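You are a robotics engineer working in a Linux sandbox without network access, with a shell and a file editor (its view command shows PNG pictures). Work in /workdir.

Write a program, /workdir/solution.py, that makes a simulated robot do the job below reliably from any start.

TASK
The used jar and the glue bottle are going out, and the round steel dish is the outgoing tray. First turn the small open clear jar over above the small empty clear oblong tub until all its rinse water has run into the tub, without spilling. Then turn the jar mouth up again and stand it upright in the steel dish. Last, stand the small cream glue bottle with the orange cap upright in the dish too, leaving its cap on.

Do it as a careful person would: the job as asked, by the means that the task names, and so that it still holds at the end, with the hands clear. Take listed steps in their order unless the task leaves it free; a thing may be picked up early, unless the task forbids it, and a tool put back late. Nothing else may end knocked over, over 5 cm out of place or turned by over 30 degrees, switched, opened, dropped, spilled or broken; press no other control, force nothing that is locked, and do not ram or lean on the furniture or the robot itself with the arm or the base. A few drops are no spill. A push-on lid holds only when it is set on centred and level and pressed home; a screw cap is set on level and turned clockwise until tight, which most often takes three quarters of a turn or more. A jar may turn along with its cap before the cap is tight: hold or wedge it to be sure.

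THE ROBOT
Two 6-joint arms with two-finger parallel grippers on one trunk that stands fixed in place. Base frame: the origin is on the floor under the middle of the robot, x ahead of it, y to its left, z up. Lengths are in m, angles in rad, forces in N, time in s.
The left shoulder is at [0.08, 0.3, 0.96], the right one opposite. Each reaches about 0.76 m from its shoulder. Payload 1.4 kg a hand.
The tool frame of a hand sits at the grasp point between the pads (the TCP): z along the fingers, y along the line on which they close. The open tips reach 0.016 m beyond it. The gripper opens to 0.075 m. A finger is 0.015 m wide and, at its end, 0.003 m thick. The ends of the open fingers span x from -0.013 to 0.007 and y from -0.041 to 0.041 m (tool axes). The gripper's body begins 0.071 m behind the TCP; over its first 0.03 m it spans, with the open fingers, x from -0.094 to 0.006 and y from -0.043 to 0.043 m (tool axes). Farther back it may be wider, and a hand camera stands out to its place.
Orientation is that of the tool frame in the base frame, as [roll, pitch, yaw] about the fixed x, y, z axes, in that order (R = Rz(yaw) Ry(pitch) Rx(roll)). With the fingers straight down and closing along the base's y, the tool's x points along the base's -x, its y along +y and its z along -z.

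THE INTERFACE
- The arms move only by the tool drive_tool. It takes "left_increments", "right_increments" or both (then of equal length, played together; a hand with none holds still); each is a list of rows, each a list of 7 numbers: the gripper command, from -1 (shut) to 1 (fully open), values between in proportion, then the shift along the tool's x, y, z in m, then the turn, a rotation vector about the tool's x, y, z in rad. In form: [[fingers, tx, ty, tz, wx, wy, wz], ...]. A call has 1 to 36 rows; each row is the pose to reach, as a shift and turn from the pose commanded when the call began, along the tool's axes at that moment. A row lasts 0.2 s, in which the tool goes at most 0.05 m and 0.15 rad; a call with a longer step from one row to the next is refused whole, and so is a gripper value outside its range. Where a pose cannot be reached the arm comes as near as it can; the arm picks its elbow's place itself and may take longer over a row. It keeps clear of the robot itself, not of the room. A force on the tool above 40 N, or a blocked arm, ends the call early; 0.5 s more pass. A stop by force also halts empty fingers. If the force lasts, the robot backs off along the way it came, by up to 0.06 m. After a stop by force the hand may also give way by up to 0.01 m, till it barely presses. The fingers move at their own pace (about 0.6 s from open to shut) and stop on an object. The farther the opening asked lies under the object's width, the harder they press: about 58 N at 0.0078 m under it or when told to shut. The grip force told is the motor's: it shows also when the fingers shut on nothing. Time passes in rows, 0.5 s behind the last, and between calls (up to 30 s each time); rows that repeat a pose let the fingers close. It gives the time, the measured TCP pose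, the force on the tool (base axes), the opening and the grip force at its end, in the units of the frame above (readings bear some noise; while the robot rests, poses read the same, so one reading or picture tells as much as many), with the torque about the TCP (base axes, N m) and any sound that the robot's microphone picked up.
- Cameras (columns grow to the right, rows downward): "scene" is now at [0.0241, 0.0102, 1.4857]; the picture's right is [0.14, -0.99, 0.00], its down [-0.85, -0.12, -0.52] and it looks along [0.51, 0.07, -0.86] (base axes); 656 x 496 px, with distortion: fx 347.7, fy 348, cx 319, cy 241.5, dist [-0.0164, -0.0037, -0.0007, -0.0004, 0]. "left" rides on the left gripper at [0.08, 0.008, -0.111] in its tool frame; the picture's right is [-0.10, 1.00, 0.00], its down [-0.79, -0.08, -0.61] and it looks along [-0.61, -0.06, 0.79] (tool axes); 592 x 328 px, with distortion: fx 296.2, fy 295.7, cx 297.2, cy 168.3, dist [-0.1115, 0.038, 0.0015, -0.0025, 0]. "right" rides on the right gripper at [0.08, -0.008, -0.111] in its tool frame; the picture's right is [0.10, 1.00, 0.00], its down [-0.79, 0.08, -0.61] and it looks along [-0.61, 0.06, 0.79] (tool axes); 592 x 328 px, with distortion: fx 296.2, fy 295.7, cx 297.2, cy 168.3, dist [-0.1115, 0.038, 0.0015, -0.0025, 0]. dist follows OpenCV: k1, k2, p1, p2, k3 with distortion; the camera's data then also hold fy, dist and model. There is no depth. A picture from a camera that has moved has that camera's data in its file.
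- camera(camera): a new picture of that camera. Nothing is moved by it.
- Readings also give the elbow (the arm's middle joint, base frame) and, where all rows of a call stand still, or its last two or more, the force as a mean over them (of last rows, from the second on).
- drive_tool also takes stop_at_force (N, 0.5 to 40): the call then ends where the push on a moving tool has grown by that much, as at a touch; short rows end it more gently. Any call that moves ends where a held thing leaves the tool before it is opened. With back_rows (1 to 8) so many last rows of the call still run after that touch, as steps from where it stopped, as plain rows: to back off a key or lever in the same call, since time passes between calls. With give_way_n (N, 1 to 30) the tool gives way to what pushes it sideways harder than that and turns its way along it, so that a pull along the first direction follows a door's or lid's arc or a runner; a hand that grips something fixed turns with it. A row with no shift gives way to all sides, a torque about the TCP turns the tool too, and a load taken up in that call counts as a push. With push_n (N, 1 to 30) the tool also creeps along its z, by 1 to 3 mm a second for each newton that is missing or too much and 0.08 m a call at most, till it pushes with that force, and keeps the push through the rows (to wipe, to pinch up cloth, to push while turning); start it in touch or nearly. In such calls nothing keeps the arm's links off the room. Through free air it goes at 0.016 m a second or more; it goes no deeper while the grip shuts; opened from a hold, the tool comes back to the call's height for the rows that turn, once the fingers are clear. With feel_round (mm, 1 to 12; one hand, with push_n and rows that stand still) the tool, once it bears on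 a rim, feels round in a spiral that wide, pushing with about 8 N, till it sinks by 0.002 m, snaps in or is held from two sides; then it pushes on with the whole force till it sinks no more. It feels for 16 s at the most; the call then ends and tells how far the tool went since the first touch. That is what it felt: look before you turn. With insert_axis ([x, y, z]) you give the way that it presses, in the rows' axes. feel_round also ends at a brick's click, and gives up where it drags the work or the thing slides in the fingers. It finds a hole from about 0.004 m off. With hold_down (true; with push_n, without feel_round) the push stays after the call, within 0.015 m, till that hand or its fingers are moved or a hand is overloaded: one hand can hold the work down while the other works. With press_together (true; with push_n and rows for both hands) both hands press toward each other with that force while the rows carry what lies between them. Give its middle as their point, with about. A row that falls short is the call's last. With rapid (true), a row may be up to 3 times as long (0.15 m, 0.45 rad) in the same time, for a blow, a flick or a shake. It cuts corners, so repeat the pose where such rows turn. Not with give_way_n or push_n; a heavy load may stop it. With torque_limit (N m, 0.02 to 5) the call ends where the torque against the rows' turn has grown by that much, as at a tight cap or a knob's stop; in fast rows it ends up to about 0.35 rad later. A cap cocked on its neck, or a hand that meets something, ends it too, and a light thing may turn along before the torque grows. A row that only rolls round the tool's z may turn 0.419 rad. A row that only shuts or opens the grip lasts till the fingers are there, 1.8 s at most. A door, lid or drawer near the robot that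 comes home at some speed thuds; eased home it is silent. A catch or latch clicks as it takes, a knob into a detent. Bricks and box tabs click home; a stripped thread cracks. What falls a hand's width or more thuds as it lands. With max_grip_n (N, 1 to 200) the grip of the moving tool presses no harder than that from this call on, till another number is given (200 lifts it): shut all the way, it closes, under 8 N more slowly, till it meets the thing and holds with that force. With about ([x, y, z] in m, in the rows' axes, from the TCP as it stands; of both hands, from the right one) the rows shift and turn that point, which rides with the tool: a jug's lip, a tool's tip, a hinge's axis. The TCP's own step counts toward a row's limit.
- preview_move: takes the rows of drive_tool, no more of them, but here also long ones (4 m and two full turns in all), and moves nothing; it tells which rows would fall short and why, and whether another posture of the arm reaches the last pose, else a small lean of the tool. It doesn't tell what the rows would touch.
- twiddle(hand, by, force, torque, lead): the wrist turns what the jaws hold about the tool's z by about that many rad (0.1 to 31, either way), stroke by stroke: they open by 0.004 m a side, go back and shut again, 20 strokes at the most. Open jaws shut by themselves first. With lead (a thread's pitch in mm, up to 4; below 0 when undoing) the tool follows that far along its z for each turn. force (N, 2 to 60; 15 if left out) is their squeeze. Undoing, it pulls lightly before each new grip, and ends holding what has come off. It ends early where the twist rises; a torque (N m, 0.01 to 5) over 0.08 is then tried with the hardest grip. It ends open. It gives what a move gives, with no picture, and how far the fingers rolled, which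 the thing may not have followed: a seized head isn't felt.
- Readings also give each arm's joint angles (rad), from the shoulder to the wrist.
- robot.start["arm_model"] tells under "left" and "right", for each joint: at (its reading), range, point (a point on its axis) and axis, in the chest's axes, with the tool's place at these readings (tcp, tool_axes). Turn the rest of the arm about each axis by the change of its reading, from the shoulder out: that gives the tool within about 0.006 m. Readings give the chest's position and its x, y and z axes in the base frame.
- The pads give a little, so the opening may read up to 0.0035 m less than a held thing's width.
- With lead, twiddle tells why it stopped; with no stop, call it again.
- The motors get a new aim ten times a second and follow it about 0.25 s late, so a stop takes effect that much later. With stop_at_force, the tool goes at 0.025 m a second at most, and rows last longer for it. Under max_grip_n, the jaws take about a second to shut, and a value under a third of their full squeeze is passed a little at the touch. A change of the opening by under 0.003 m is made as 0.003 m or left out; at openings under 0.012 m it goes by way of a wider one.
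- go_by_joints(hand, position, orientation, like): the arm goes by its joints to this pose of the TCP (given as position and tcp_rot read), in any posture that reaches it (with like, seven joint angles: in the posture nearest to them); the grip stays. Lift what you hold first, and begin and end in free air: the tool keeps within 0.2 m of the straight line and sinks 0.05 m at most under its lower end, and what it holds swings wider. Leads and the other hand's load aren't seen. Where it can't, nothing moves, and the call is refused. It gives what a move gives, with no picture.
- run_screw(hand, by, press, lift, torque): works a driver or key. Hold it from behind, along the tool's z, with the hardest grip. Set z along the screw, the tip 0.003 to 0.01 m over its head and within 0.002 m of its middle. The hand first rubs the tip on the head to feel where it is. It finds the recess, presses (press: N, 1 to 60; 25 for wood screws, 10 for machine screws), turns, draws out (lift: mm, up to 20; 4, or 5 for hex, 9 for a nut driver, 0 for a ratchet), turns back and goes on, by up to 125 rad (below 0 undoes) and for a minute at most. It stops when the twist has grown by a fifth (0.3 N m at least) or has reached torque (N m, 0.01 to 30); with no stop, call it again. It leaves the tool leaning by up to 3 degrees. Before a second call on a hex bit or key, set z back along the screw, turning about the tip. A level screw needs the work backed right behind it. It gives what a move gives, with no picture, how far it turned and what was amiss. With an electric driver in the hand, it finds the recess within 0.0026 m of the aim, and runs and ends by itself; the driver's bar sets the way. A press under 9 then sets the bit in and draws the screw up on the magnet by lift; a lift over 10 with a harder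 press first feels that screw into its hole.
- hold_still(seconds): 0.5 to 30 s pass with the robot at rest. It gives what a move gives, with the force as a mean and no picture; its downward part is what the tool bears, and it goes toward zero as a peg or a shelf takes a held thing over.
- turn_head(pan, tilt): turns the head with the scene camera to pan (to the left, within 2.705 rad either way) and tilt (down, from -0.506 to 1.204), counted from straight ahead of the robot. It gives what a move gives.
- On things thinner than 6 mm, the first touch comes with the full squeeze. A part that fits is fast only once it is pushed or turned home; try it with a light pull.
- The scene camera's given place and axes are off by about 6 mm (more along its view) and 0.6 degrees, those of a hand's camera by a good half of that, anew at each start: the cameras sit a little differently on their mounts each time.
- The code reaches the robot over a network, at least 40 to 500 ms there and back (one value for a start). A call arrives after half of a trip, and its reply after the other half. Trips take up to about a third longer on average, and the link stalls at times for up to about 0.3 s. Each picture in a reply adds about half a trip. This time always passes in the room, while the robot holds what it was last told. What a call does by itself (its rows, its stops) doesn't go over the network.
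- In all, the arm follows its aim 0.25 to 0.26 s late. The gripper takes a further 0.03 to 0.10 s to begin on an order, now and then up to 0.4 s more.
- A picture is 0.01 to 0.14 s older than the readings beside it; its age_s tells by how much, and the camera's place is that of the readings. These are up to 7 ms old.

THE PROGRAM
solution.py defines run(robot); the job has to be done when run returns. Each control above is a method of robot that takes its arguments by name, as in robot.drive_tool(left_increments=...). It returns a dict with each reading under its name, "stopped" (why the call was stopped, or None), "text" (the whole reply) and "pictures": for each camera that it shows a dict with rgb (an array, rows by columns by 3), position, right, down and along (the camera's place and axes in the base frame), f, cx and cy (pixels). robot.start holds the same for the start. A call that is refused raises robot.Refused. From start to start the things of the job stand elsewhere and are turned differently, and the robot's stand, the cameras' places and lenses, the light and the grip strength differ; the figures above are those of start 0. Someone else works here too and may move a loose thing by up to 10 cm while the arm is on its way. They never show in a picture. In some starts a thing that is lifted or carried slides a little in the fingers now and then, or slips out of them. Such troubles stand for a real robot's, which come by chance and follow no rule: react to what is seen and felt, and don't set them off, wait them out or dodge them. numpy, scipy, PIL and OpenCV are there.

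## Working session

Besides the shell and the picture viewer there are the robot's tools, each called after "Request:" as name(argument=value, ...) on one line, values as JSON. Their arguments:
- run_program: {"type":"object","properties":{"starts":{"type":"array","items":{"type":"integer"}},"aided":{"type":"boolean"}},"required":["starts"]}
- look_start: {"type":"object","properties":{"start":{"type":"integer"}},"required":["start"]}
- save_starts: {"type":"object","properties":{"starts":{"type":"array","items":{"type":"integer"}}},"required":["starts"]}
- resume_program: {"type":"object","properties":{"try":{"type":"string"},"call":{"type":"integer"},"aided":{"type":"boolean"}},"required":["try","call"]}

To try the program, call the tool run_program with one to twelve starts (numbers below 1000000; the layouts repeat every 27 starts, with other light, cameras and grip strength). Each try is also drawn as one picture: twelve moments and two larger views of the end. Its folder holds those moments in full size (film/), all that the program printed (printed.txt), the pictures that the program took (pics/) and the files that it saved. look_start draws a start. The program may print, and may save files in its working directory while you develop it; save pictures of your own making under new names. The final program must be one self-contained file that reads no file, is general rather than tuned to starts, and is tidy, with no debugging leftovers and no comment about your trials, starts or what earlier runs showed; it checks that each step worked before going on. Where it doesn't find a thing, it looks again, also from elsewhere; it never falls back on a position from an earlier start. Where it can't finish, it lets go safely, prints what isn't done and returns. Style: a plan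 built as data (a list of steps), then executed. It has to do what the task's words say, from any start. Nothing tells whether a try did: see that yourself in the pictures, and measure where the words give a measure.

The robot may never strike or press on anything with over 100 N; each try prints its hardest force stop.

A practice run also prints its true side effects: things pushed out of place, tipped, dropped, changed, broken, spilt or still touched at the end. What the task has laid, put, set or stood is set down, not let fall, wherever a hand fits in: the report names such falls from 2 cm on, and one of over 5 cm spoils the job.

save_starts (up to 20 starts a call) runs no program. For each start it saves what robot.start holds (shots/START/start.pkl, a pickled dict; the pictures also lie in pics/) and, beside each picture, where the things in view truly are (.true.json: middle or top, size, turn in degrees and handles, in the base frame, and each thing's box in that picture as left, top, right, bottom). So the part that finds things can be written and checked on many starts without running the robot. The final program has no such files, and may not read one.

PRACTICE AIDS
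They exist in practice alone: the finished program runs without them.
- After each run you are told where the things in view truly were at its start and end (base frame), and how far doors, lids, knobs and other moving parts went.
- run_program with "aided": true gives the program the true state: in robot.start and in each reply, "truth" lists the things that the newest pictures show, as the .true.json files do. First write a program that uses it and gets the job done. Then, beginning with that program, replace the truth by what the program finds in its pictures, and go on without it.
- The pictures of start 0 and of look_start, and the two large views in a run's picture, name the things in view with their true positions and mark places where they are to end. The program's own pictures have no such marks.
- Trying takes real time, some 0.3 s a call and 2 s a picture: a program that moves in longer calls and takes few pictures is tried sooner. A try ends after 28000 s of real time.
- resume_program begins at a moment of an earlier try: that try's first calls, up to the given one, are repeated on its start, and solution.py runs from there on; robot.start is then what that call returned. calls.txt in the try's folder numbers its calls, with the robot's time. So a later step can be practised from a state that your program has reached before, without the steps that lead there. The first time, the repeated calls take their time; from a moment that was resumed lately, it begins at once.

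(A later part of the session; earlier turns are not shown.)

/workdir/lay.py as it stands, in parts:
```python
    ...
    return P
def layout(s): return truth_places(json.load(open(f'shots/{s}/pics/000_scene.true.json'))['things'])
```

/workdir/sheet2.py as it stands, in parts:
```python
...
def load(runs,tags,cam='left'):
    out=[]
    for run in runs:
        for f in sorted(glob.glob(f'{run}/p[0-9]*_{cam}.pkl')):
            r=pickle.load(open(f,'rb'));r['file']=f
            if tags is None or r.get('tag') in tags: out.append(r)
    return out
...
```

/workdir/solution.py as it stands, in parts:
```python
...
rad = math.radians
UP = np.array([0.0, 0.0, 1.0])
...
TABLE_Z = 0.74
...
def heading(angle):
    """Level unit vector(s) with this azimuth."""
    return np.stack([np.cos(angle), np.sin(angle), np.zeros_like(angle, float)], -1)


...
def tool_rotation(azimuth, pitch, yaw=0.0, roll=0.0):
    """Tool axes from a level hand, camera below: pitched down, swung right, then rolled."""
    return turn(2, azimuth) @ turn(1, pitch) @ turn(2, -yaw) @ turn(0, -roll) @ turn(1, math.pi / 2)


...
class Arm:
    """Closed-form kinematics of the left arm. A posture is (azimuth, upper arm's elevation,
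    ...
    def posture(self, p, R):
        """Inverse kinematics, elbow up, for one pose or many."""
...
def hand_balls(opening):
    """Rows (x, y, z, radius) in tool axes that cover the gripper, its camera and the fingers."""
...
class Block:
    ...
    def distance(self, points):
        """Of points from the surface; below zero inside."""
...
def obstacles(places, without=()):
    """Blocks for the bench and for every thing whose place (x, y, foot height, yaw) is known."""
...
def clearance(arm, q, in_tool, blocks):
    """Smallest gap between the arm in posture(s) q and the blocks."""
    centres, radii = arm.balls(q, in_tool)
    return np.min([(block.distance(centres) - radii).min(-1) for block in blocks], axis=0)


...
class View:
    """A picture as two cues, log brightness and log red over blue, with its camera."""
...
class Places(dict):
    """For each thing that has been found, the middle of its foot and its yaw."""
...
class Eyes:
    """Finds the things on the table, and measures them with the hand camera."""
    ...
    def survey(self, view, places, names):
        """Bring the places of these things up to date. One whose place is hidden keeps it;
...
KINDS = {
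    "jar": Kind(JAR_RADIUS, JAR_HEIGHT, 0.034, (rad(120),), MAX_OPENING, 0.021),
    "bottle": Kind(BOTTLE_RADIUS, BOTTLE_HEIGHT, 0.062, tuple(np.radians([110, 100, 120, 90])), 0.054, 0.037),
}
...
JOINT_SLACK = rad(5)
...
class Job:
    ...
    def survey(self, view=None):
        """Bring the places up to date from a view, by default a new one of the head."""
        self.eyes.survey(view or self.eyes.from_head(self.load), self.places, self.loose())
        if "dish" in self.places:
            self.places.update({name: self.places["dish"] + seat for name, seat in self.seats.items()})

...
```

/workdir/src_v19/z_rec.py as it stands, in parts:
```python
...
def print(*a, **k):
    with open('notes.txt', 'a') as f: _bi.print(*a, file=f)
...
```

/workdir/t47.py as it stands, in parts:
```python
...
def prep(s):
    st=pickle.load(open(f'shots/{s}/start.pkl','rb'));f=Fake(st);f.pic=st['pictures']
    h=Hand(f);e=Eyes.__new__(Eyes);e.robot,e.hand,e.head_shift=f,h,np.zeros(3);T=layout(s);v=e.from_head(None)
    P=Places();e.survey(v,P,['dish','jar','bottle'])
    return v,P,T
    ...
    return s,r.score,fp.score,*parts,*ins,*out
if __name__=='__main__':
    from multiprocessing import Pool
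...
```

```bash
cd /workdir && cat src/z_rec.py; python3 - <<'E'
import pickle,glob
for r in ('041_start1012','041_start1016'):
    log,_=pickle.load(open(f'runs/{r}/log.pkl','rb'))
    last=None
    for n,name,k,rep in log:
        for t in rep.get('truth') or []:
            if 'jar' in t['name']: last=(n,t)
    print(last)
E
grep -h 'B ' runs/041_start1012/notes.txt runs/041_start1016/notes.txt | cut -c1-150 | grep -v 'leg' | head -30
```

```text
import pickle as _pk, builtins as _bi, time as _tm
def print(*a, **k):
    with open('notes.txt', 'a') as f: _bi.print(*a, file=f)
_NAMES = {'silica gel jar': 'jar', 'small glue bottle': 'bottle', 'dry box': 'tub', 'nut dish': 'dish'}
class Rec:
    """practice recorder"""
    def __init__(self, robot):
        self.r, self.start, self.Refused, self.n, self.last, self.seen, self.calls = robot, robot.start, robot.Refused, 0, robot.start, {}, 0
        self.log, self.stack, self.job, self.pend = [], [], None, None
        self.note(robot.start)
    def note(self, rep):
        for t in rep.get('truth', []):
            if t['name'] in _NAMES:
                n = _NAMES[t['name']]
                c = np.array(t.get('centre', t.get('top'))); o = self.seen.get(n)
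                held = self.job and self.job.load and self.job.load.name == n
                if o is not None and np.linalg.norm(c - o) > 0.0025 and not held: print('   * moved', n, o, '->', c, 'tilt', t.get('tilt'), 'call', self.calls)
                self.seen[n] = c
    def __getattr__(self, name):
        f = getattr(self.r, name)
        def call(**k):
            rep = f(**k); self.calls += 1
            self.note(rep)
            if 'left_position' in rep:
                self.last = rep
                self.log.append((self.calls, name, k, {a: b for a, b in rep.items() if a != 'pictures'}))
                if rep.get('stopped'): print('   * stopped', self.calls, rep['stopped'])
                for line in rep['text'].split('\n'):
                    if 'sound' in line or 'heard' in line: print('   * ', self.calls, line[:200])
            if name == 'camera':
                self.n += 1; j = self.job
                state = dict(places=dict(j.places), seats=dict(j.seats), load=j.load and (j.load.name, j.load.foot, j.load.axis, None, j.load.wet), aim=j.hand.aim, offsets=j.arm.offsets.copy(), shift=j.eyes.head_shift.copy(), emptied=j.emptied)
                _pk.dump({'pictures': rep['pictures'], 'truth': rep.get('truth'), 'tag': '/'.join(self.stack), 'call': self.calls, 'state': state,
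                          'read': {a: b for a, b in self.last.items() if a not in ('pictures', 'truth', 'arm_model')}}, open(f"p{self.n:03d}_{k['camera']}.pkl", 'wb'))
            return rep
        return call
_REC = None
def _mm(v): return np.round(np.asarray(v) * 1000).astype(int)
def _wrap(cls, name, after=None, tag=True):
    f = getattr(cls, name)
    def g(self, *a, **k):
        if tag: _REC.stack.append(name + (':' + a[0] if a and isinstance(a[0], str) else ''))
        try: out = f(self, *a, **k)
        finally:
            if tag: _REC.stack.pop()
        if after: after(self, out, *a, **k)
        return out
    setattr(cls, name, g)
_scores = []
_locate = Shape.locate
def _loc(self, *a, **k):
    least, self.least = self.least, -9
    try: s = _locate(self, *a, **k)
    finally: self.least = least
    _scores.append(s.score)
    return s if s.score >= least else None
Shape.locate = _loc
def _measured(self, out, name, place, *a):
    tr = _REC.seen.get(name); cal = isinstance(place, dict)
    if cal: place = place[name]
    print(f"  {_REC.calls:3d} p{_REC.n:03d} {'/'.join(_REC.stack):44s} {name} sc {_scores[-1]:.2f}", 'NONE' if out is None else
          f"d {_mm((out - place)[:3])} rel {_mm(out[:3] - self.hand.p)}" + (f" true-app {_mm(tr[:2] - out[:2])}" if tr is not None else ''), 'lag', _mm(self.hand.lag()),
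          f"off {np.degrees(self.hand.arm.offsets[3:]).round(1)} sh {_mm(self.head_shift[:2])}" if cal else '')
def _loaded(self, out, load):
    print(f"  {_REC.calls:3d} p{_REC.n:03d}    load sc {_scores[-1]:.2f} grip {_mm(-load.foot @ load.axes())} pitch {180 - math.degrees(math.asin(-load.axis[2])):.0f} side {math.degrees(load.axis[1]):.0f} wet {load.wet} {getattr(self, '_w', 0):.2f} w {self.hand.width}")
_match = Shape.match
def _m(self, view, poses, pixels):
    out = _match(self, view, poses, pixels)
    if self is WATER: _REC.job.eyes._w = out[0][0]
    return out
Shape.match = _m
_survey = Eyes.survey
def _sv(self, view, places, names):
    _scores.clear(); _survey(self, view, places, names)
    print(f"  {_REC.calls:3d} p{_REC.n:03d} survey", np.round(_scores, 2), {n: (_mm(places[n][:2] - _REC.seen[n][:2]).tolist() if n in _REC.seen else _mm(places[n][:2]).tolist()) if n in places else None for n in names})
Eyes.survey = _sv
_wrap(Eyes, 'measure', _measured, False); _wrap(Eyes, 'calibrate', _measured, False); _wrap(Eyes, 'check_load', _loaded, False)
for _n in ('take', 'pour', 'stand', 'confirm', 'sight', 'watch', 'come_down', 'recover', 'find'): _wrap(Job, _n)
_wrap(Job, 'grasp_axes', lambda s, o, n: print('  grasp', n, round(math.degrees(math.atan2(-o[2, 2], -o[2, 0]))), 'az', round(math.degrees(math.atan2(-o[0, 1], o[1, 1])))))
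_grip = Hand.grip
def _g(self, opening, *a):
    if _REC.stack and _REC.stack[-1] == 'set_down': print('  release at', _mm(self.p[2] - _REC.z), 'lag', _mm(self.lag()))
    _grip(self, opening, *a)
Hand.grip = _g
_sd = Job.set_down
def _s(self, z): _REC.z = z; _sd(self, z)
Job.set_down = _s; _wrap(Job, 'set_down')
_init = Job.__init__
def _i(self, robot): _init(self, robot); _REC.job = self
Job.__init__ = _i
PLAN = [(w, getattr(Job, f.__name__), *a) for w, f, *a in PLAN]
_run = run
def run(robot):
    global _REC
    np.set_printoptions(precision=4, suppress=True, linewidth=200)
    _REC = Rec(robot); t0 = _tm.process_time()
    try: _run(_REC)
    finally:
        print('cpu', round(_tm.process_time() - t0), 'calls', _REC.calls, 'seats', {k: _mm(v[:2]).tolist() for k, v in _REC.job.seats.items()}, 'true', {k: _mm(_REC.seen[k][:2] - _REC.seen['dish'][:2]).tolist() for k in ('jar', 'bottle') if k in _REC.seen and 'dish' in _REC.seen})
        _pk.dump((_REC.log, {a: b for a, b in robot.start.items() if a != 'pictures'}), open('log.pkl', 'wb'))
(341, {'name': 'silica gel jar', 'centre': [0.643, 0.07, 0.772], 'size': [0.064, 0.064, 0.088], 'yaw': -119.0, 'tilt': 90, 'foot_top_z': [0.729, 0.815]})
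(356, {'name': 'silica gel jar', 'centre': [0.572, 0.135, 0.784], 'size': [0.064, 0.064, 0.088], 'yaw': -72.0, 'tilt': 0, 'foot_top_z': [0.74, 0.828]})
B trouble 0 12 stopped in row 11 (left hand): the held thing left the tool; the commanded pose is now the measured one
B take 25 [4 0 6]
B trouble 3 12 stopped in row 9 (left hand): the held thing left the tool; the commanded pose is now the measured one
B take 25 [3 0 8]
B take 200 [5 0 5]
B take 12 [4 0 8]
B take 200 [7 0 9]
B trouble 17 200 the jar slid in the fingers
B trouble 18 12 stopped in row 11 (left hand): the held thing left the tool; the commanded pose is now the measured one
B take 12 [1 4 7]
B take 12 [ 1  4 10]
B take 12 [3 3 7]
B take 12 [1 3 8]
B take 12 [3 4 3]
B take 25 [2 4 8]
B take 200 [2 4 7]
```

View /workdir/runs/036_start1016/pics/051_scene.png

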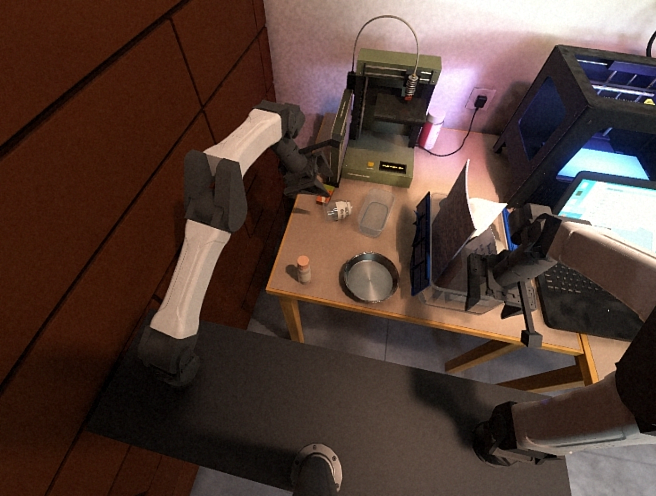

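```bash
cd /workdir && export OMP_NUM_THREADS=1 OPENBLAS_NUM_THREADS=1 && ls shots/0 shots/0/pics && python3 - <<'E'
import json
d=json.load(open('shots/0/pics/000_scene.true.json'))
for t in (d if isinstance(d,list) else d.get('things',d)): print({k:v for k,v in t.items() if k!='box'})
E
cat > feas.py <<'E'
import pickle,json,sys,numpy as np
from solution import *
N={'silica gel jar':'jar','small glue bottle':'bottle','dry box':'tub','nut dish':'dish'}
def layout(s):
    st=pickle.load(open(f'shots/{s}/start.pkl','rb'))
    d=json.load(open(f'shots/{s}/pics/000_scene.true.json'))
    places=Places(); eyes=Eyes.__new__(Eyes)
    eyes.survey(View(st['pictures']['scene']),places,[])
    for t in d:
        if t['name'] in N:
            c=t.get('centre',t.get('top')); places[N[t['name']]]=np.r_[c[:2],TABLE_Z,rad(t['yaw']) if N[t['name']]=='tub' else 0]
    return Arm(st),places
def merits(arm,p,R,opening,blocks,lift=0.10):
    low,high=arm.posture(p,R),arm.posture(p+lift*UP,R)
    slack=np.minimum(arm.slack(low),arm.slack(high)); balls=hand_balls(opening)
    gap=np.minimum(clearance(arm,low,balls,blocks),clearance(arm,high,balls,blocks))
    return np.where(slack>JOINT_SLACK,gap,-1)
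if __name__=='__main__':
  rng=np.random.default_rng(0)
  for name in ('jar','bottle'):
    K=KINDS[name]; res=[]
    for s in range(27):
        arm,places=layout(s)
        if len(places)<5: continue
        src=places['tub' if name=='jar' and rng.random()<0.5 else name][:2]
        if name=='bottle': places['jar']=places['dish']+(0.02,0,0.014,0)
        blocks=obstacles(places,without=[name]); n=0
        while n<12:
            t=rng.random(); c=np.r_[src*t+places['dish'][:2]*(1-t)+rng.normal(size=2)*0.07,TABLE_Z+K.radius]
            a=heading(np.array(rng.uniform(-np.pi,np.pi)))
            pts=c+np.outer([-1,0,1],a)*(K.height/2-K.radius*0.7)
            if min(b.distance(pts).min() for b in blocks[:1]+blocks[2:])<K.radius or np.linalg.norm((c-places['dish'][:3])[:2])<0.08 or blocks[1].distance(c)>K.radius+1e-4: continue
            n+=1; az=np.arctan2(a[1],a[0])
            grip=c+a*({'jar':0.048,'bottle':0.066}[name]-K.height/2)
            leans=np.radians([0,25,30,35,40,45,50,55])
            m1=merits(arm,grip,tool_rotation(az+np.pi,np.pi/2-leans),K.release,blocks[:1]+blocks[2:]+[replace(blocks[1],top=TABLE_Z-0.004)])
            m2=merits(arm,grip,tool_rotation(az,np.pi/2+leans),K.release,blocks[:1]+blocks[2:]+[replace(blocks[1],top=TABLE_Z-0.004)])
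            res.append((m1,m2))
    res=np.array(res); ok=res>0.003
    print(name,len(res)); print(' cam below',ok[:,0].mean(0).round(2)); print(' cam above',ok[:,1].mean(0).round(2))
    for k in range(0,6): print(' any lean>=',[0,25,30,35,40,45][k],ok[:,:,k:].any((1,2)).mean().round(2))
E
python3 feas.py
```

```text
shots/0:
pics
start.pkl

shots/0/pics:
000_left.json
000_left.png
000_left.true.json
000_right.json
000_right.png
000_right.true.json
000_scene.json
000_scene.png
000_scene.true.json
{'name': 'silica gel jar', 'centre': [0.499, 0.134, 0.784], 'size': [0.064, 0.064, 0.088], 'yaw': 115.0, 'tilt': 0, 'foot_top_z': [0.74, 0.828]}
{'name': 'dry box', 'centre': [0.67, -0.032, 0.77], 'size': [0.162, 0.09, 0.061], 'yaw': -119.0, 'tilt': 0, 'foot_top_z': [0.74, 0.801]}
{'name': 'nut dish', 'top': [0.483, -0.026, 0.754], 'size': [0.094, 0.094], 'yaw': 17.0}
{'name': 'small glue bottle', 'centre': [0.403, 0.206, 0.795], 'size': [0.034, 0.034, 0.11], 'yaw': -143.0, 'tilt': 0, 'foot_top_z': [0.74, 0.85]}
{'name': 'glue bottle cap', 'centre': [0.403, 0.206, 0.842], 'size': [0.03, 0.03, 0.022], 'yaw': -143.0, 'tilt': 0, 'foot_top_z': [0.831, 0.853]}
{'name': 'grey note card', 'centre': [0.483, -0.288, 0.842], 'corners': [[0.547, -0.303, 0.939], [0.542, -0.257, 0.744], [0.418, -0.267, 0.745], [0.423, -0.313, 0.94]], 'top_z': 0.94, 'own_corners': [[0.418, -0.267, 0.745], [0.542, -0.257, 0.744], [0.547, -0.303, 0.939], [0.423, -0.313, 0.94]], 'lies_open': 0.27}
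{'name': 'duct tape roll', 'centre': [0.5, -0.328, 0.824], 'size': [0.161, 0.161, 0.048], 'yaw': 0.0, 'tilt': 90, 'foot_top_z': [0.744, 0.905]}
{'name': 'parts leaflet', 'centre': [0.543, -0.253, 0.849], 'corners': [[0.613, -0.258, 0.954], [0.411, -0.225, 0.954], [0.411, -0.235, 0.744], [0.614, -0.344, 0.954]], 'top_z': 0.954, 'own_corners': [[0.411, -0.235, 0.744], [0.611, -0.343, 0.744], [0.614, -0.344, 0.954], [0.411, -0.225, 0.954]], 'lies_open': 0.05}
{'name': 'bubble mailer', 'centre': [0.543, -0.208, 0.894], 'corners': [[0.642, -0.215, 0.744], [0.642, -0.215, 0.954], [0.444, -0.215, 0.939], [0.444, -0.215, 0.744]], 'top_z': 1.044, 'own_corners': [[0.444, -0.215, 0.744], [0.642, -0.215, 0.744], [0.642, -0.215, 1.044], [0.444, -0.215, 1.044]], 'lies_open': 0.03}
{'name': 'clear tool box', 'centre': [0.548, -0.282, 0.805], 'size': [0.192, 0.33, 0.13], 'yaw': -90.0, 'tilt': 0, 'foot_top_z': [0.74, 0.87]}
{'name': 'near blue lid flap', 'centre': [0.552, -0.413, 0.841], 'handles': [[0.608, -0.446, 0.812]], 'moves': 'turns', 'axis': [1.0, 0.0, 0.0], 'pivot': [0.548, -0.384, 0.872], 'now': 222.0, 'shut_open': [0.0, 222.0]}
{'name': 'rear blue lid flap', 'centre': [0.544, -0.175, 0.83], 'handles': [[0.488, -0.165, 0.787]], 'moves': 'turns', 'axis': [-1.0, 0.0, 0.0], 'pivot': [0.548, -0.18, 0.872], 'now': 258.0, 'shut_open': [0.0, 258.0]}
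{'name': 'white gauge strip', 'centre': [0.518, -0.447, 0.741], 'corners': [[0.563, -0.439, 0.74], [0.554, -0.419, 0.74], [0.473, -0.455, 0.74], [0.482, -0.475, 0.74]], 'top_z': 0.742, 'own_corners': [[0.482, -0.475, 0.74], [0.563, -0.439, 0.74], [0.554, -0.419, 0.74], [0.473, -0.455, 0.74]], 'lies_open': 1.0}
{'name': 'steel parts dish', 'centre': [0.483, -0.026, 0.761], 'size': [0.15, 0.146, 0.042], 'yaw': 17.0, 'tilt': 0, 'foot_top_z': [0.74, 0.782]}
{'name': 'fuse case', 'centre': [0.655, -0.294, 0.774], 'size': [0.11, 0.06, 0.06], 'yaw': -90.0, 'tilt': 0, 'foot_top_z': [0.744, 0.804]}
{'name': 'nozzle pack', 'centre': [0.728, 0.128, 0.749], 'size': [0.08, 0.04, 0.018], 'yaw': -8.0, 'tilt': 0, 'foot_top_z': [0.74, 0.758]}Traceback (most recent call last):
  File "/workdir/feas.py", line 23, in <module>
    arm,places=layout(s)
               ~~~~~~^^^
  File "/workdir/feas.py", line 10, in layout
    if t['name'] in N:
       ~^^^^^^^^
TypeError: string indices must be integers, not 'str'
```

```bash
cd /workdir && export OMP_NUM_THREADS=1 OPENBLAS_NUM_THREADS=1 && sed -i 's/for t in d:/for t in d["things"]:/' feas.py && python3 feas.py
```

```text
jar 324
 cam below [0.21 0.24 0.24 0.23 0.23 0.21 0.2  0.2 ]
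 cam above [0.2  0.09 0.06 0.06 0.05 0.05 0.02 0.02]
 any lean>= 0 0.47
 any lean>= 25 0.31
 any lean>= 30 0.27
 any lean>= 35 0.26
 any lean>= 40 0.24
 any lean>= 45 0.22
bottle 324
 cam below [0.48 0.47 0.43 0.39 0.36 0.35 0.33 0.18]
 cam above [0.43 0.01 0.01 0.   0.   0.   0.   0.  ]
 any lean>= 0 0.78
 any lean>= 25 0.47
 any lean>= 30 0.43
 any lean>= 35 0.39
 any lean>= 40 0.36
 any lean>= 45 0.35
```

```bash
cd /workdir && python3 - <<'E'
import glob,pickle,numpy as np
from scipy.spatial.transform import Rotation as Ro
N={'silica gel jar':0.064,'small glue bottle':0.034}
tot=0
for f in sorted(glob.glob('runs/*/log.pkl')):
    try: log,_=pickle.load(open(f,'rb'))
    except Exception as e: continue
    tot+=1; prev={}; out=[]
    for n,name,k,rep in log:
        for t in rep.get('truth') or []:
            if t['name'] in N:
                held=abs(rep['left_grip_width']-N[t['name']])<0.005 and rep['left_grasp_force']>5
                if not held: prev.pop(t['name'],None); continue
                R=Ro.from_euler('xyz',rep['left_tcp_rot']).as_matrix()
                rel=(np.array(t['centre'])-rep['left_position'])@R
                if np.linalg.norm(rel)>0.06: continue
                if t['name'] in prev and np.linalg.norm(rel-prev[t['name']][0])>0.009:
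                    out.append((n,t['name'][-6:],np.round((rel-prev[t['name']][0])*1000).astype(int).tolist(),t['tilt']))
                prev[t['name']]=(rel,n)
        if rep.get('stopped') and 'left the tool' in rep['stopped']: out.append((n,'LOST'))
    if out: print(f[5:-8],out)
print(tot)
E
```

```text
009_start2 [(14, 'LOST'), (33, 'LOST'), (60, 'el jar', [8, 4, 2], 91), (63, 'el jar', [10, -6, -6], 139), (66, 'el jar', [-11, 3, 5], 51), (68, 'el jar', [1, -9, 4], 22)]
010_start10 [(31, 'LOST'), (32, 'LOST')]
010_start11 [(59, 'bottle', [1, 0, 23], 3)]
010_start12 [(21, 'el jar', [-8, 13, 6], 43), (28, 'el jar', [17, 11, -1], 84), (31, 'el jar', [23, -11, -4], 134), (34, 'el jar', [-37, 2, 7], 43), (36, 'el jar', [21, -12, -7], 2), (69, 'bottle', [10, 12, -5], 8)]
010_start2 [(24, 'el jar', [7, -6, -3], 139), (27, 'el jar', [-11, 4, 5], 51), (29, 'el jar', [4, -10, -1], 18)]
010_start3 [(27, 'el jar', [-9, 5, 4], 52)]
010_start5 [(16, 'el jar', [-13, 17, 11], 45), (20, 'el jar', [19, 14, 0], 87), (23, 'el jar', [28, -11, -2], 135), (26, 'el jar', [-44, 1, 3], 45), (28, 'el jar', [26, -19, -1], 17), (29, 'el jar', [-5, -7, 4], 6), (60, 'bottle', [10, 2, -1], 2)]
010_start6 [(27, 'el jar', [-9, 2, 3], 58)]
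010_start7 [(17, 'el jar', [-10, 10, 7], 45), (21, 'el jar', [11, 9, 1], 90), (24, 'el jar', [14, -6, -1], 139), (27, 'el jar', [-22, -2, 2], 46), (29, 'el jar', [1, -8, -12], 1)]
010_start8 [(20, 'el jar', [-11, 11, 8], 46), (24, 'el jar', [13, 8, -1], 91), (27, 'el jar', [17, -10, -2], 139), (30, 'el jar', [-27, 2, 4], 46), (32, 'el jar', [-3, -10, -12], 2), (63, 'bottle', [-11, 9, -2], 3)]
010_start9 [(14, 'LOST'), (32, 'el jar', [-15, -1, 17], 8), (45, 'el jar', [7, -6, -2], 129), (48, 'el jar', [-12, 3, 3], 42), (50, 'el jar', [-8, -6, -5], 8)]
013_start2 [(28, 'el jar', [4, 8, 0], 63), (79, 'bottle', [1, 0, 20], 0), (81, 'bottle', [8, -5, 1], 2)]
014_start14 [(16, 'LOST'), (43, 'el jar', [20, -2, -5], 137), (45, 'el jar', [-22, 2, 5], 46), (48, 'el jar', [10, -3, 1], 5), (91, 'bottle', [11, -5, 3], 3)]
014_start6 [(30, 'el jar', [9, -3, -3], 140), (32, 'el jar', [-10, 3, 2], 65), (77, 'bottle', [-6, -1, 24], 0)]
014_start7 [(18, 'el jar', [-10, 8, 9], 38), (24, 'el jar', [23, 3, -3], 136), (26, 'el jar', [-25, -2, 4], 39), (27, 'el jar', [8, -9, -9], 1)]
015_start1 [(26, 'el jar', [-9, -2, -1], 141), (28, 'el jar', [10, 2, 1], 49), (29, 'el jar', [-6, -1, 9], 2)]
015_start12 [(25, 'el jar', [-9, 21, 6], 38), (28, 'el jar', [11, -39, -16], 40), (31, 'el jar', [36, 29, 7], 133), (33, 'el jar', [-41, 2, 9], 39), (34, 'el jar', [5, -12, -5], 1), (36, 'el jar', [18, 8, -7], 4), (75, 'bottle', [16, -2, -5], 6)]
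015_start13 [(21, 'LOST'), (48, 'el jar', [15, -1, -3], 139), (50, 'el jar', [-15, 1, 3], 63), (87, 'bottle', [-12, 0, 32], 1)]
015_start17 [(18, 'el jar', [-7, 7, 3], 38), (21, 'el jar', [-5, 37, 11], 44), (24, 'el jar', [2, -4, -11], 44), (26, 'el jar', [3, -14, -7], 38), (31, 'el jar', [1, -9, -4], 32), (32, 'el jar', [-2, 12, 7], 30)]
015_start21 [(29, 'el jar', [-12, -1, 2], 142), (31, 'el jar', [12, 1, -1], 49), (34, 'el jar', [-2, -3, 12], 8), (69, 'bottle', [10, 0, -5], 4)]
015_start3 [(25, 'el jar', [9, -6, -4], 140), (27, 'el jar', [-10, 8, 5], 56), (28, 'el jar', [1, -9, -2], 1)]
015_start5 [(18, 'el jar', [-11, 14, 11], 37), (24, 'el jar', [47, -1, -5], 137), (26, 'el jar', [-44, 2, 7], 41), (27, 'el jar', [10, -18, -10], 9), (29, 'el jar', [-8, 3, -17], 10), (36, 'el jar', [12, -5, 13], 14), (38, 'el jar', [-8, 1, -12], 17), (44, 'el jar', [13, -2, 11], 7), (46, 'el jar', [-8, 0, -12], 9), (56, 'el jar', [14, -1, 11], 7), (58, 'el jar', [-12, 1, -8], 9), (61, 'el jar', [-8, 1, 4], 9), (127, 'bottle', [5, -9, -3], 10), (131, 'bottle', [-3, 3, 10], 4)]
015_start8 [(19, 'el jar', [-10, 10, 10], 40), (23, 'el jar', [10, -9, -9], 1), (25, 'el jar', [-10, 10, 10], 39), (30, 'el jar', [11, -9, -10], 1), (32, 'el jar', [-11, 10, 10], 40), (36, 'el jar', [10, -11, -10], 1), (38, 'el jar', [-10, 11, 10], 40), (42, 'el jar', [10, -10, -11], 1)]
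016_start12 [(16, 'el jar', [-12, 2, 22], 1), (18, 'el jar', [-10, 13, 6], 42), (24, 'el jar', [47, -4, -9], 135), (26, 'el jar', [-43, 4, 8], 40), (27, 'el jar', [8, -13, -6], 4), (29, 'el jar', [20, -3, -3], 3), (69, 'bottle', [-8, 4, -1], 1)]
016_start17 [(20, 'el jar', [-8, 7, 3], 40), (29, 'el jar', [30, -3, -6], 140), (31, 'el jar', [-29, 4, 6], 66), (32, 'el jar', [7, -13, -7], 2), (34, 'el jar', [-7, -1, -8], 3), (69, 'bottle', [-21, 4, 0], 2)]
016_start5 [(22, 'el jar', [-12, 16, 13], 42), (28, 'el jar', [52, -3, -9], 139), (30, 'el jar', [-49, 3, 11], 49), (31, 'el jar', [12, -19, -13], 7), (33, 'el jar', [19, 4, 6], 19), (34, 'el jar', [-3, -11, 5], 7)]
016_start8 [(20, 'el jar', [-8, 12, 11], 41), (26, 'el jar', [27, -1, -5], 141), (28, 'el jar', [-26, 0, 5], 50), (29, 'el jar', [9, -12, -9], 1), (31, 'el jar', [-9, 3, -2], 1), (72, 'bottle', [-14, 8, -1], 1)]
017_start15 [(24, 'el jar', [-17, -5, 0], 141), (26, 'el jar', [17, 5, -1], 49)]
017_start18 [(17, 'LOST')]
017_start20 [(15, 'el jar', [-14, -1, 24], 2), (17, 'el jar', [-5, 7, 6], 39), (29, 'el jar', [15, -3, -4], 140), (31, 'el jar', [-12, 3, 5], 48)]
017_start22 [(25, 'el jar', [7, -2, -5], 41), (31, 'el jar', [-20, -4, 3], 142), (33, 'el jar', [21, 6, -4], 65), (34, 'el jar', [-7, 5, 11], 3)]
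017_start23 [(18, 'el jar', [6, -3, -9], 41), (24, 'el jar', [-24, -5, 1], 142), (26, 'el jar', [25, 5, 0], 49), (27, 'el jar', [-8, 4, 9], 1), (72, 'bottle', [13, 1, -1], 0)]
017_start24 [(21, 'el jar', [-5, 8, 5], 40), (27, 'el jar', [23, -3, -6], 140), (29, 'el jar', [-23, 3, 5], 49), (30, 'el jar', [4, -9, -3], 1)]
017_start25 [(24, 'LOST')]
017_start26 [(16, 'el jar', [-16, 13, -4], 40), (22, 'el jar', [38, -4, -6], 139), (24, 'el jar', [-38, 4, 6], 55), (25, 'el jar', [17, -19, 4], 1), (27, 'el jar', [-14, 6, -21], 2)]
017_start9 [(24, 'el jar', [12, -3, -4], 139), (26, 'el jar', [-13, 4, 4], 48), (66, 'bottle', [0, 0, 13], 0)]
018_start20 [(18, 'el jar', [-5, 6, 5], 40), (24, 'el jar', [13, -2, -5], 141), (26, 'el jar', [-12, 2, 5], 48), (27, 'el jar', [6, -8, -4], 3), (64, 'bottle', [-9, 0, 32], 4)]
018_start25 [(24, 'el jar', [-16, -6, 0], 142), (26, 'el jar', [15, 6, -1], 49)]
019_start109 [(15, 'el jar', [-16, -1, 32], 0), (55, 'el jar', [9, 0, -1], 58), (92, 'bottle', [-4, 1, 18], 1)]
019_start110 [(25, 'el jar', [9, -3, -5], 142), (27, 'el jar', [-10, 4, 5], 57)]
019_start111 [(28, 'el jar', [9, -6, -4], 141), (30, 'el jar', [-11, 7, 6], 55)]
019_start113 [(18, 'el jar', [-12, 17, 13], 41), (24, 'el jar', [50, -5, -10], 138), (26, 'el jar', [-50, 6, 10], 49), (27, 'el jar', [11, -21, -14], 1), (29, 'el jar', [-13, 5, -7], 1), (66, 'bottle', [-32, 3, 3], 1), (77, 'bottle', [27, -3, -3], 1), (79, 'bottle', [-32, 3, 3], 1)]
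019_start114 [(25, 'el jar', [12, -7, -5], 142), (27, 'el jar', [-11, 5, 4], 66)]
019_start115 [(24, 'el jar', [-7, 10, 10], 40), (30, 'el jar', [26, 3, -2], 142), (32, 'el jar', [-22, -1, 3], 43), (33, 'el jar', [5, -10, -8], 4), (71, 'LOST')]
019_start116 [(18, 'el jar', [-10, 12, 13], 40), (24, 'el jar', [29, -3, -6], 140), (26, 'el jar', [-24, 1, 3], 49), (27, 'el jar', [6, -12, -6], 2), (29, 'el jar', [-11, 3, 2], 2), (69, 'bottle', [-2, 0, 20], 2), (101, 'bottle', [-14, 11, 1], 2)]
019_start120 [(20, 'el jar', [-10, 13, 7], 40), (26, 'el jar', [43, -2, -9], 139), (28, 'el jar', [-43, 3, 11], 41), (29, 'el jar', [7, -13, -7], 1), (31, 'el jar', [18, 1, -3], 0), (66, 'bottle', [17, -9, -3], 2)]
019_start121 [(19, 'el jar', [-19, 3, 34], 2), (67, 'el jar', [13, -6, -4], 141), (69, 'el jar', [-15, 4, 4], 65)]
019_start122 [(18, 'el jar', [-16, 7, 14], 40), (24, 'el jar', [22, -2, -5], 140), (26, 'el jar', [-22, 2, 6], 56), (27, 'el jar', [9, -12, -3], 4), (69, 'bottle', [11, -5, 1], 1), (82, 'bottle', [-9, 6, -3], 1), (85, 'bottle', [9, -7, 2], 1)]
020_start116 [(18, 'LOST')]
021_start116 [(17, 'el jar', [-9, 11, 11], 42), (23, 'el jar', [11, 0, -1], 107), (24, 'el jar', [8, -7, 0], 135), (26, 'el jar', [-20, 0, 1], 50), (27, 'el jar', [5, -10, -4], 34)]
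022_start116 [(18, 'el jar', [-11, 11, 14], 40), (50, 'el jar', [-29, 3, 4], 57), (51, 'el jar', [8, -14, -5], 31)]
023_start116 [(21, 'el jar', [-9, 12, 10], 42), (28, 'el jar', [8, 8, -2], 80), (29, 'el jar', [15, -4, -2], 115), (32, 'el jar', [-25, 2, 5], 50), (33, 'el jar', [9, -13, -5], 37)]
024_start116 [(26, 'el jar', [14, 8, -1], 83), (27, 'el jar', [17, -6, -2], 112), (30, 'el jar', [-31, 6, 5], 59), (31, 'el jar', [12, -18, -7], 20)]
025_start123 [(28, 'el jar', [17, 5, 0], 49), (29, 'el jar', [-6, 2, 9], 6), (65, 'bottle', [-6, 1, 25], 2), (67, 'bottle', [9, -3, 0], 2)]
025_start125 [(20, 'el jar', [-7, 7, 3], 40), (26, 'el jar', [8, 6, -3], 92), (27, 'el jar', [16, -3, -2], 120), (28, 'el jar', [7, -7, -1], 141), (30, 'el jar', [-31, 4, 6], 66), (31, 'el jar', [6, -13, -6], 3), (33, 'el jar', [-7, -1, -8], 1), (68, 'bottle', [-3, -2, 20], 2), (99, 'bottle', [-22, 3, 0], 1)]
025_start127 [(17, 'LOST'), (91, 'bottle', [-4, 0, 23], 1)]
025_start128 [(21, 'el jar', [-5, 6, 6], 41), (28, 'el jar', [9, -3, -2], 115), (31, 'el jar', [-12, 4, 4], 56), (32, 'el jar', [4, -9, -5], 2)]
025_start129 [(33, 'el jar', [12, -2, -4], 64), (36, 'el jar', [-2, -2, 10], 2)]
025_start130 [(19, 'el jar', [-12, 1, 22], 2), (51, 'el jar', [3, -5, -8], 41), (56, 'el jar', [-6, 4, 7], 2), (58, 'el jar', [4, -4, -8], 41), (63, 'el jar', [-4, 4, 8], 2), (65, 'el jar', [4, -4, -8], 41), (70, 'el jar', [-3, 5, 9], 2), (72, 'el jar', [3, -5, -8], 41), (84, 'el jar', [-3, 4, 8], 2)]
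025_start131 [(21, 'el jar', [5, -3, -9], 41), (29, 'el jar', [-10, 3, 2], 142), (31, 'el jar', [25, 5, -1], 49), (32, 'el jar', [-7, 4, 10], 2), (80, 'bottle', [14, 1, -1], 1)]
025_start132 [(19, 'el jar', [-5, 7, 5], 40), (26, 'el jar', [11, -1, -2], 109), (29, 'el jar', [-24, 3, 6], 48), (30, 'el jar', [4, -9, -5], 2)]
025_start133 [(28, 'el jar', [15, 4, -2], 57), (29, 'el jar', [-4, 2, 10], 4)]
025_start134 [(16, 'el jar', [-17, 13, -1], 40), (22, 'el jar', [10, 5, -3], 90), (23, 'el jar', [20, -4, -4], 119), (24, 'el jar', [8, -11, -4], 139), (26, 'el jar', [-38, 9, 10], 64), (27, 'el jar', [19, -19, 0], 10), (30, 'el jar', [-13, 5, -22], 1)]
026_start138 [(29, 'el jar', [-13, 10, 5], 59)]
026_start141 [(27, 'el jar', [-11, 5, 5], 59)]
026_start142 [(18, 'el jar', [-10, 10, 8], 40), (25, 'el jar', [13, 2, -1], 104), (26, 'el jar', [13, -7, -3], 144), (28, 'el jar', [-23, -2, 4], 44), (29, 'el jar', [7, -9, -9], 8)]
026_start144 [(31, 'el jar', [-12, 3, 3], 41)]
026_start148 [(31, 'el jar', [-15, 5, 4], 57), (32, 'el jar', [2, -8, -5], 2)]
026_start157 [(17, 'el jar', [4, -5, -8], 41), (27, 'el jar', [13, 8, -4], 62), (28, 'el jar', [-1, 7, 11], 2), (72, 'bottle', [11, 1, 10], 1)]
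027_start163 [(44, 'el jar', [10, 1, 0], 53)]
027_start164 [(48, 'el jar', [-11, 4, 4], 54)]
027_start167 [(25, 'LOST'), (44, 'el jar', [-14, 18, 19], 40), (52, 'el jar', [13, -15, -13], 3), (54, 'el jar', [-13, 15, 12], 39), (60, 'el jar', [11, 11, -2], 68), (61, 'el jar', [23, 0, -2], 101), (62, 'el jar', [17, -13, -5], 136), (64, 'el jar', [-51, 2, 9], 40), (65, 'el jar', [9, -16, -10], 3), (67, 'el jar', [18, 4, 10], 5), (109, 'bottle', [27, -18, 5], 1)]
027_start170 [(32, 'el jar', [-10, 12, 10], 42), (43, 'el jar', [7, -12, -12], 2), (45, 'el jar', [-11, 9, 10], 40), (51, 'el jar', [6, 7, -2], 79), (52, 'el jar', [15, 0, -1], 110), (53, 'el jar', [7, -8, -3], 141), (55, 'el jar', [-27, 1, 6], 47), (56, 'el jar', [9, -12, -11], 1), (58, 'el jar', [-11, 3, 0], 1), (133, 'bottle', [-14, 8, 0], 2)]
032_start171 [(38, 'el jar', [-13, 7, 4], 58), (41, 'el jar', [-9, -2, 4], 1)]
034_start1005 [(33, 'el jar', [-10, 5, 4], 61)]
035_start1005 [(40, 'el jar', [-8, 7, 3], 62), (43, 'el jar', [-7, 0, 6], 1), (84, 'bottle', [-10, 0, 27], 2)]
035_start1013 [(19, 'el jar', [-11, 8, 2], 41), (26, 'el jar', [12, -2, -2], 114), (29, 'el jar', [-22, 3, 6], 53), (30, 'el jar', [8, -12, -2], 3), (33, 'el jar', [-8, 3, -4], 1)]
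035_start1025 [(18, 'el jar', [-13, 14, 15], 41), (24, 'el jar', [10, 6, -3], 83), (25, 'el jar', [15, -1, -2], 111), (26, 'el jar', [9, -9, -6], 138), (28, 'el jar', [-36, 4, 13], 56), (29, 'el jar', [9, -17, -21], 2), (31, 'el jar', [-8, 4, -4], 1)]
035_start1032 [(36, 'el jar', [-9, 3, 3], 57)]
038_start1012 [(29, 'el jar', [10, -1, -1], 118), (32, 'el jar', [-16, 5, 5], 63), (33, 'el jar', [3, -8, -4], 1)]
038_start1016 [(19, 'el jar', [-7, 7, 4], 40), (25, 'el jar', [8, 7, -2], 88), (26, 'el jar', [16, -1, -1], 116), (27, 'el jar', [8, -7, -2], 140), (29, 'el jar', [-32, 3, 7], 59), (30, 'el jar', [7, -13, -7], 1), (32, 'el jar', [-8, -1, -8], 1)]
039_start1012 [(33, 'el jar', [9, -1, -2], 119), (36, 'el jar', [-10, 4, 1], 63), (37, 'el jar', [3, -8, -5], 5)]
039_start1016 [(19, 'el jar', [-7, 7, 5], 40), (25, 'el jar', [7, 8, -2], 89), (26, 'el jar', [16, -3, -2], 117), (27, 'el jar', [7, -7, -2], 140), (29, 'el jar', [-32, 3, 7], 59), (30, 'el jar', [7, -12, -7], 2), (32, 'el jar', [-7, -1, -5], 2)]
041_start1012 [(21, 'LOST'), (92, 'LOST'), (135, 'el jar', [-4, 6, 6], 44), (145, 'el jar', [-7, 5, 9], 44), (180, 'el jar', [-5, 6, 9], 41), (229, 'el jar', [-10, 6, 12], 44), (267, 'el jar', [-6, 5, 8], 44), (303, 'el jar', [-20, 3, 31], 5), (335, 'LOST')]
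041_start1016 [(20, 'el jar', [-11, 7, 8], 39), (21, 'el jar', [8, -8, -5], 1), (25, 'el jar', [-8, 8, 5], 39), (26, 'el jar', [6, -7, -6], 1), (30, 'el jar', [-6, 8, 4], 39), (31, 'el jar', [6, -7, -4], 1), (67, 'el jar', [-8, 8, 8], 40), (68, 'el jar', [7, -7, -4], 2), (72, 'el jar', [-6, 7, 5], 40), (77, 'el jar', [-7, 7, 7], 40), (78, 'el jar', [7, -7, -4], 2), (111, 'el jar', [-6, 8, 4], 40), (112, 'el jar', [7, -6, -5], 1), (116, 'el jar', [-7, 7, 4], 39), (117, 'el jar', [7, -7, -4], 1), (121, 'el jar', [-9, 7, 8], 39), (154, 'el jar', [-6, 8, 4], 40), (155, 'el jar', [7, -7, -5], 1), (159, 'el jar', [-8, 7, 9], 39), (160, 'el jar', [8, -8, -6], 1), (164, 'el jar', [-8, 7, 4], 39), (165, 'el jar', [7, -6, -5], 1), (169, 'el jar', [-7, 6, 5], 39), (170, 'el jar', [7, -6, -3], 1), (174, 'el jar', [-6, 7, 5], 40), (175, 'el jar', [7, -8, -5], 1), (179, 'el jar', [-7, 7, 8], 39), (180, 'el jar', [7, -8, -6], 2), (214, 'el jar', [-7, 7, 4], 38), (215, 'el jar', [5, -8, -3], 2), (247, 'el jar', [-7, 8, 4], 40), (248, 'el jar', [7, -7, -5], 1), (252, 'el jar', [-7, 7, 5], 40), (253, 'el jar', [7, -8, -5], 1), (257, 'el jar', [-6, 8, 6], 40), (258, 'el jar', [7, -7, -5], 1), (262, 'el jar', [-8, 7, 4], 40), (263, 'el jar', [8, -7, -5], 1), (267, 'el jar', [-7, 8, 4], 40), (268, 'el jar', [7, -7, -5], 1), (272, 'el jar', [-9, 8, 5], 40), (273, 'el jar', [8, -8, -5], 1), (277, 'el jar', [-7, 8, 6], 40), (278, 'el jar', [7, -8, -5], 1), (282, 'el jar', [-7, 8, 5], 40), (283, 'el jar', [7, -8, -6], 1), (287, 'el jar', [-7, 7, 5], 40), (288, 'el jar', [6, -7, -4], 1), (292, 'el jar', [-8, 7, 4], 40), (293, 'el jar', [7, -7, -4], 1), (297, 'el jar', [-9, 7, 8], 39), (298, 'el jar', [8, -7, -4], 2), (302, 'el jar', [-7, 8, 5], 39), (303, 'el jar', [6, -8, -4], 1), (307, 'el jar',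 [-11, 7, 10], 38), (308, 'el jar', [8, -7, -4], 2), (342, 'el jar', [-7, 7, 4], 40), (343, 'el jar', [8, -8, -5], 2)]
107
```

```bash
cd /workdir && python3 - <<'E'
from PIL import Image
ims=[Image.open(f'runs/036_start1016/pics/{n}_left.png') for n in ('021','025','029','040')]
W,H=ims[0].size
o=Image.new('RGB',(2*W,2*H))
for i,im in enumerate(ims): o.paste(im,((i%2)*W,(i//2)*H))
o.save('m1016.png')
E
```

```text
(no output)
```

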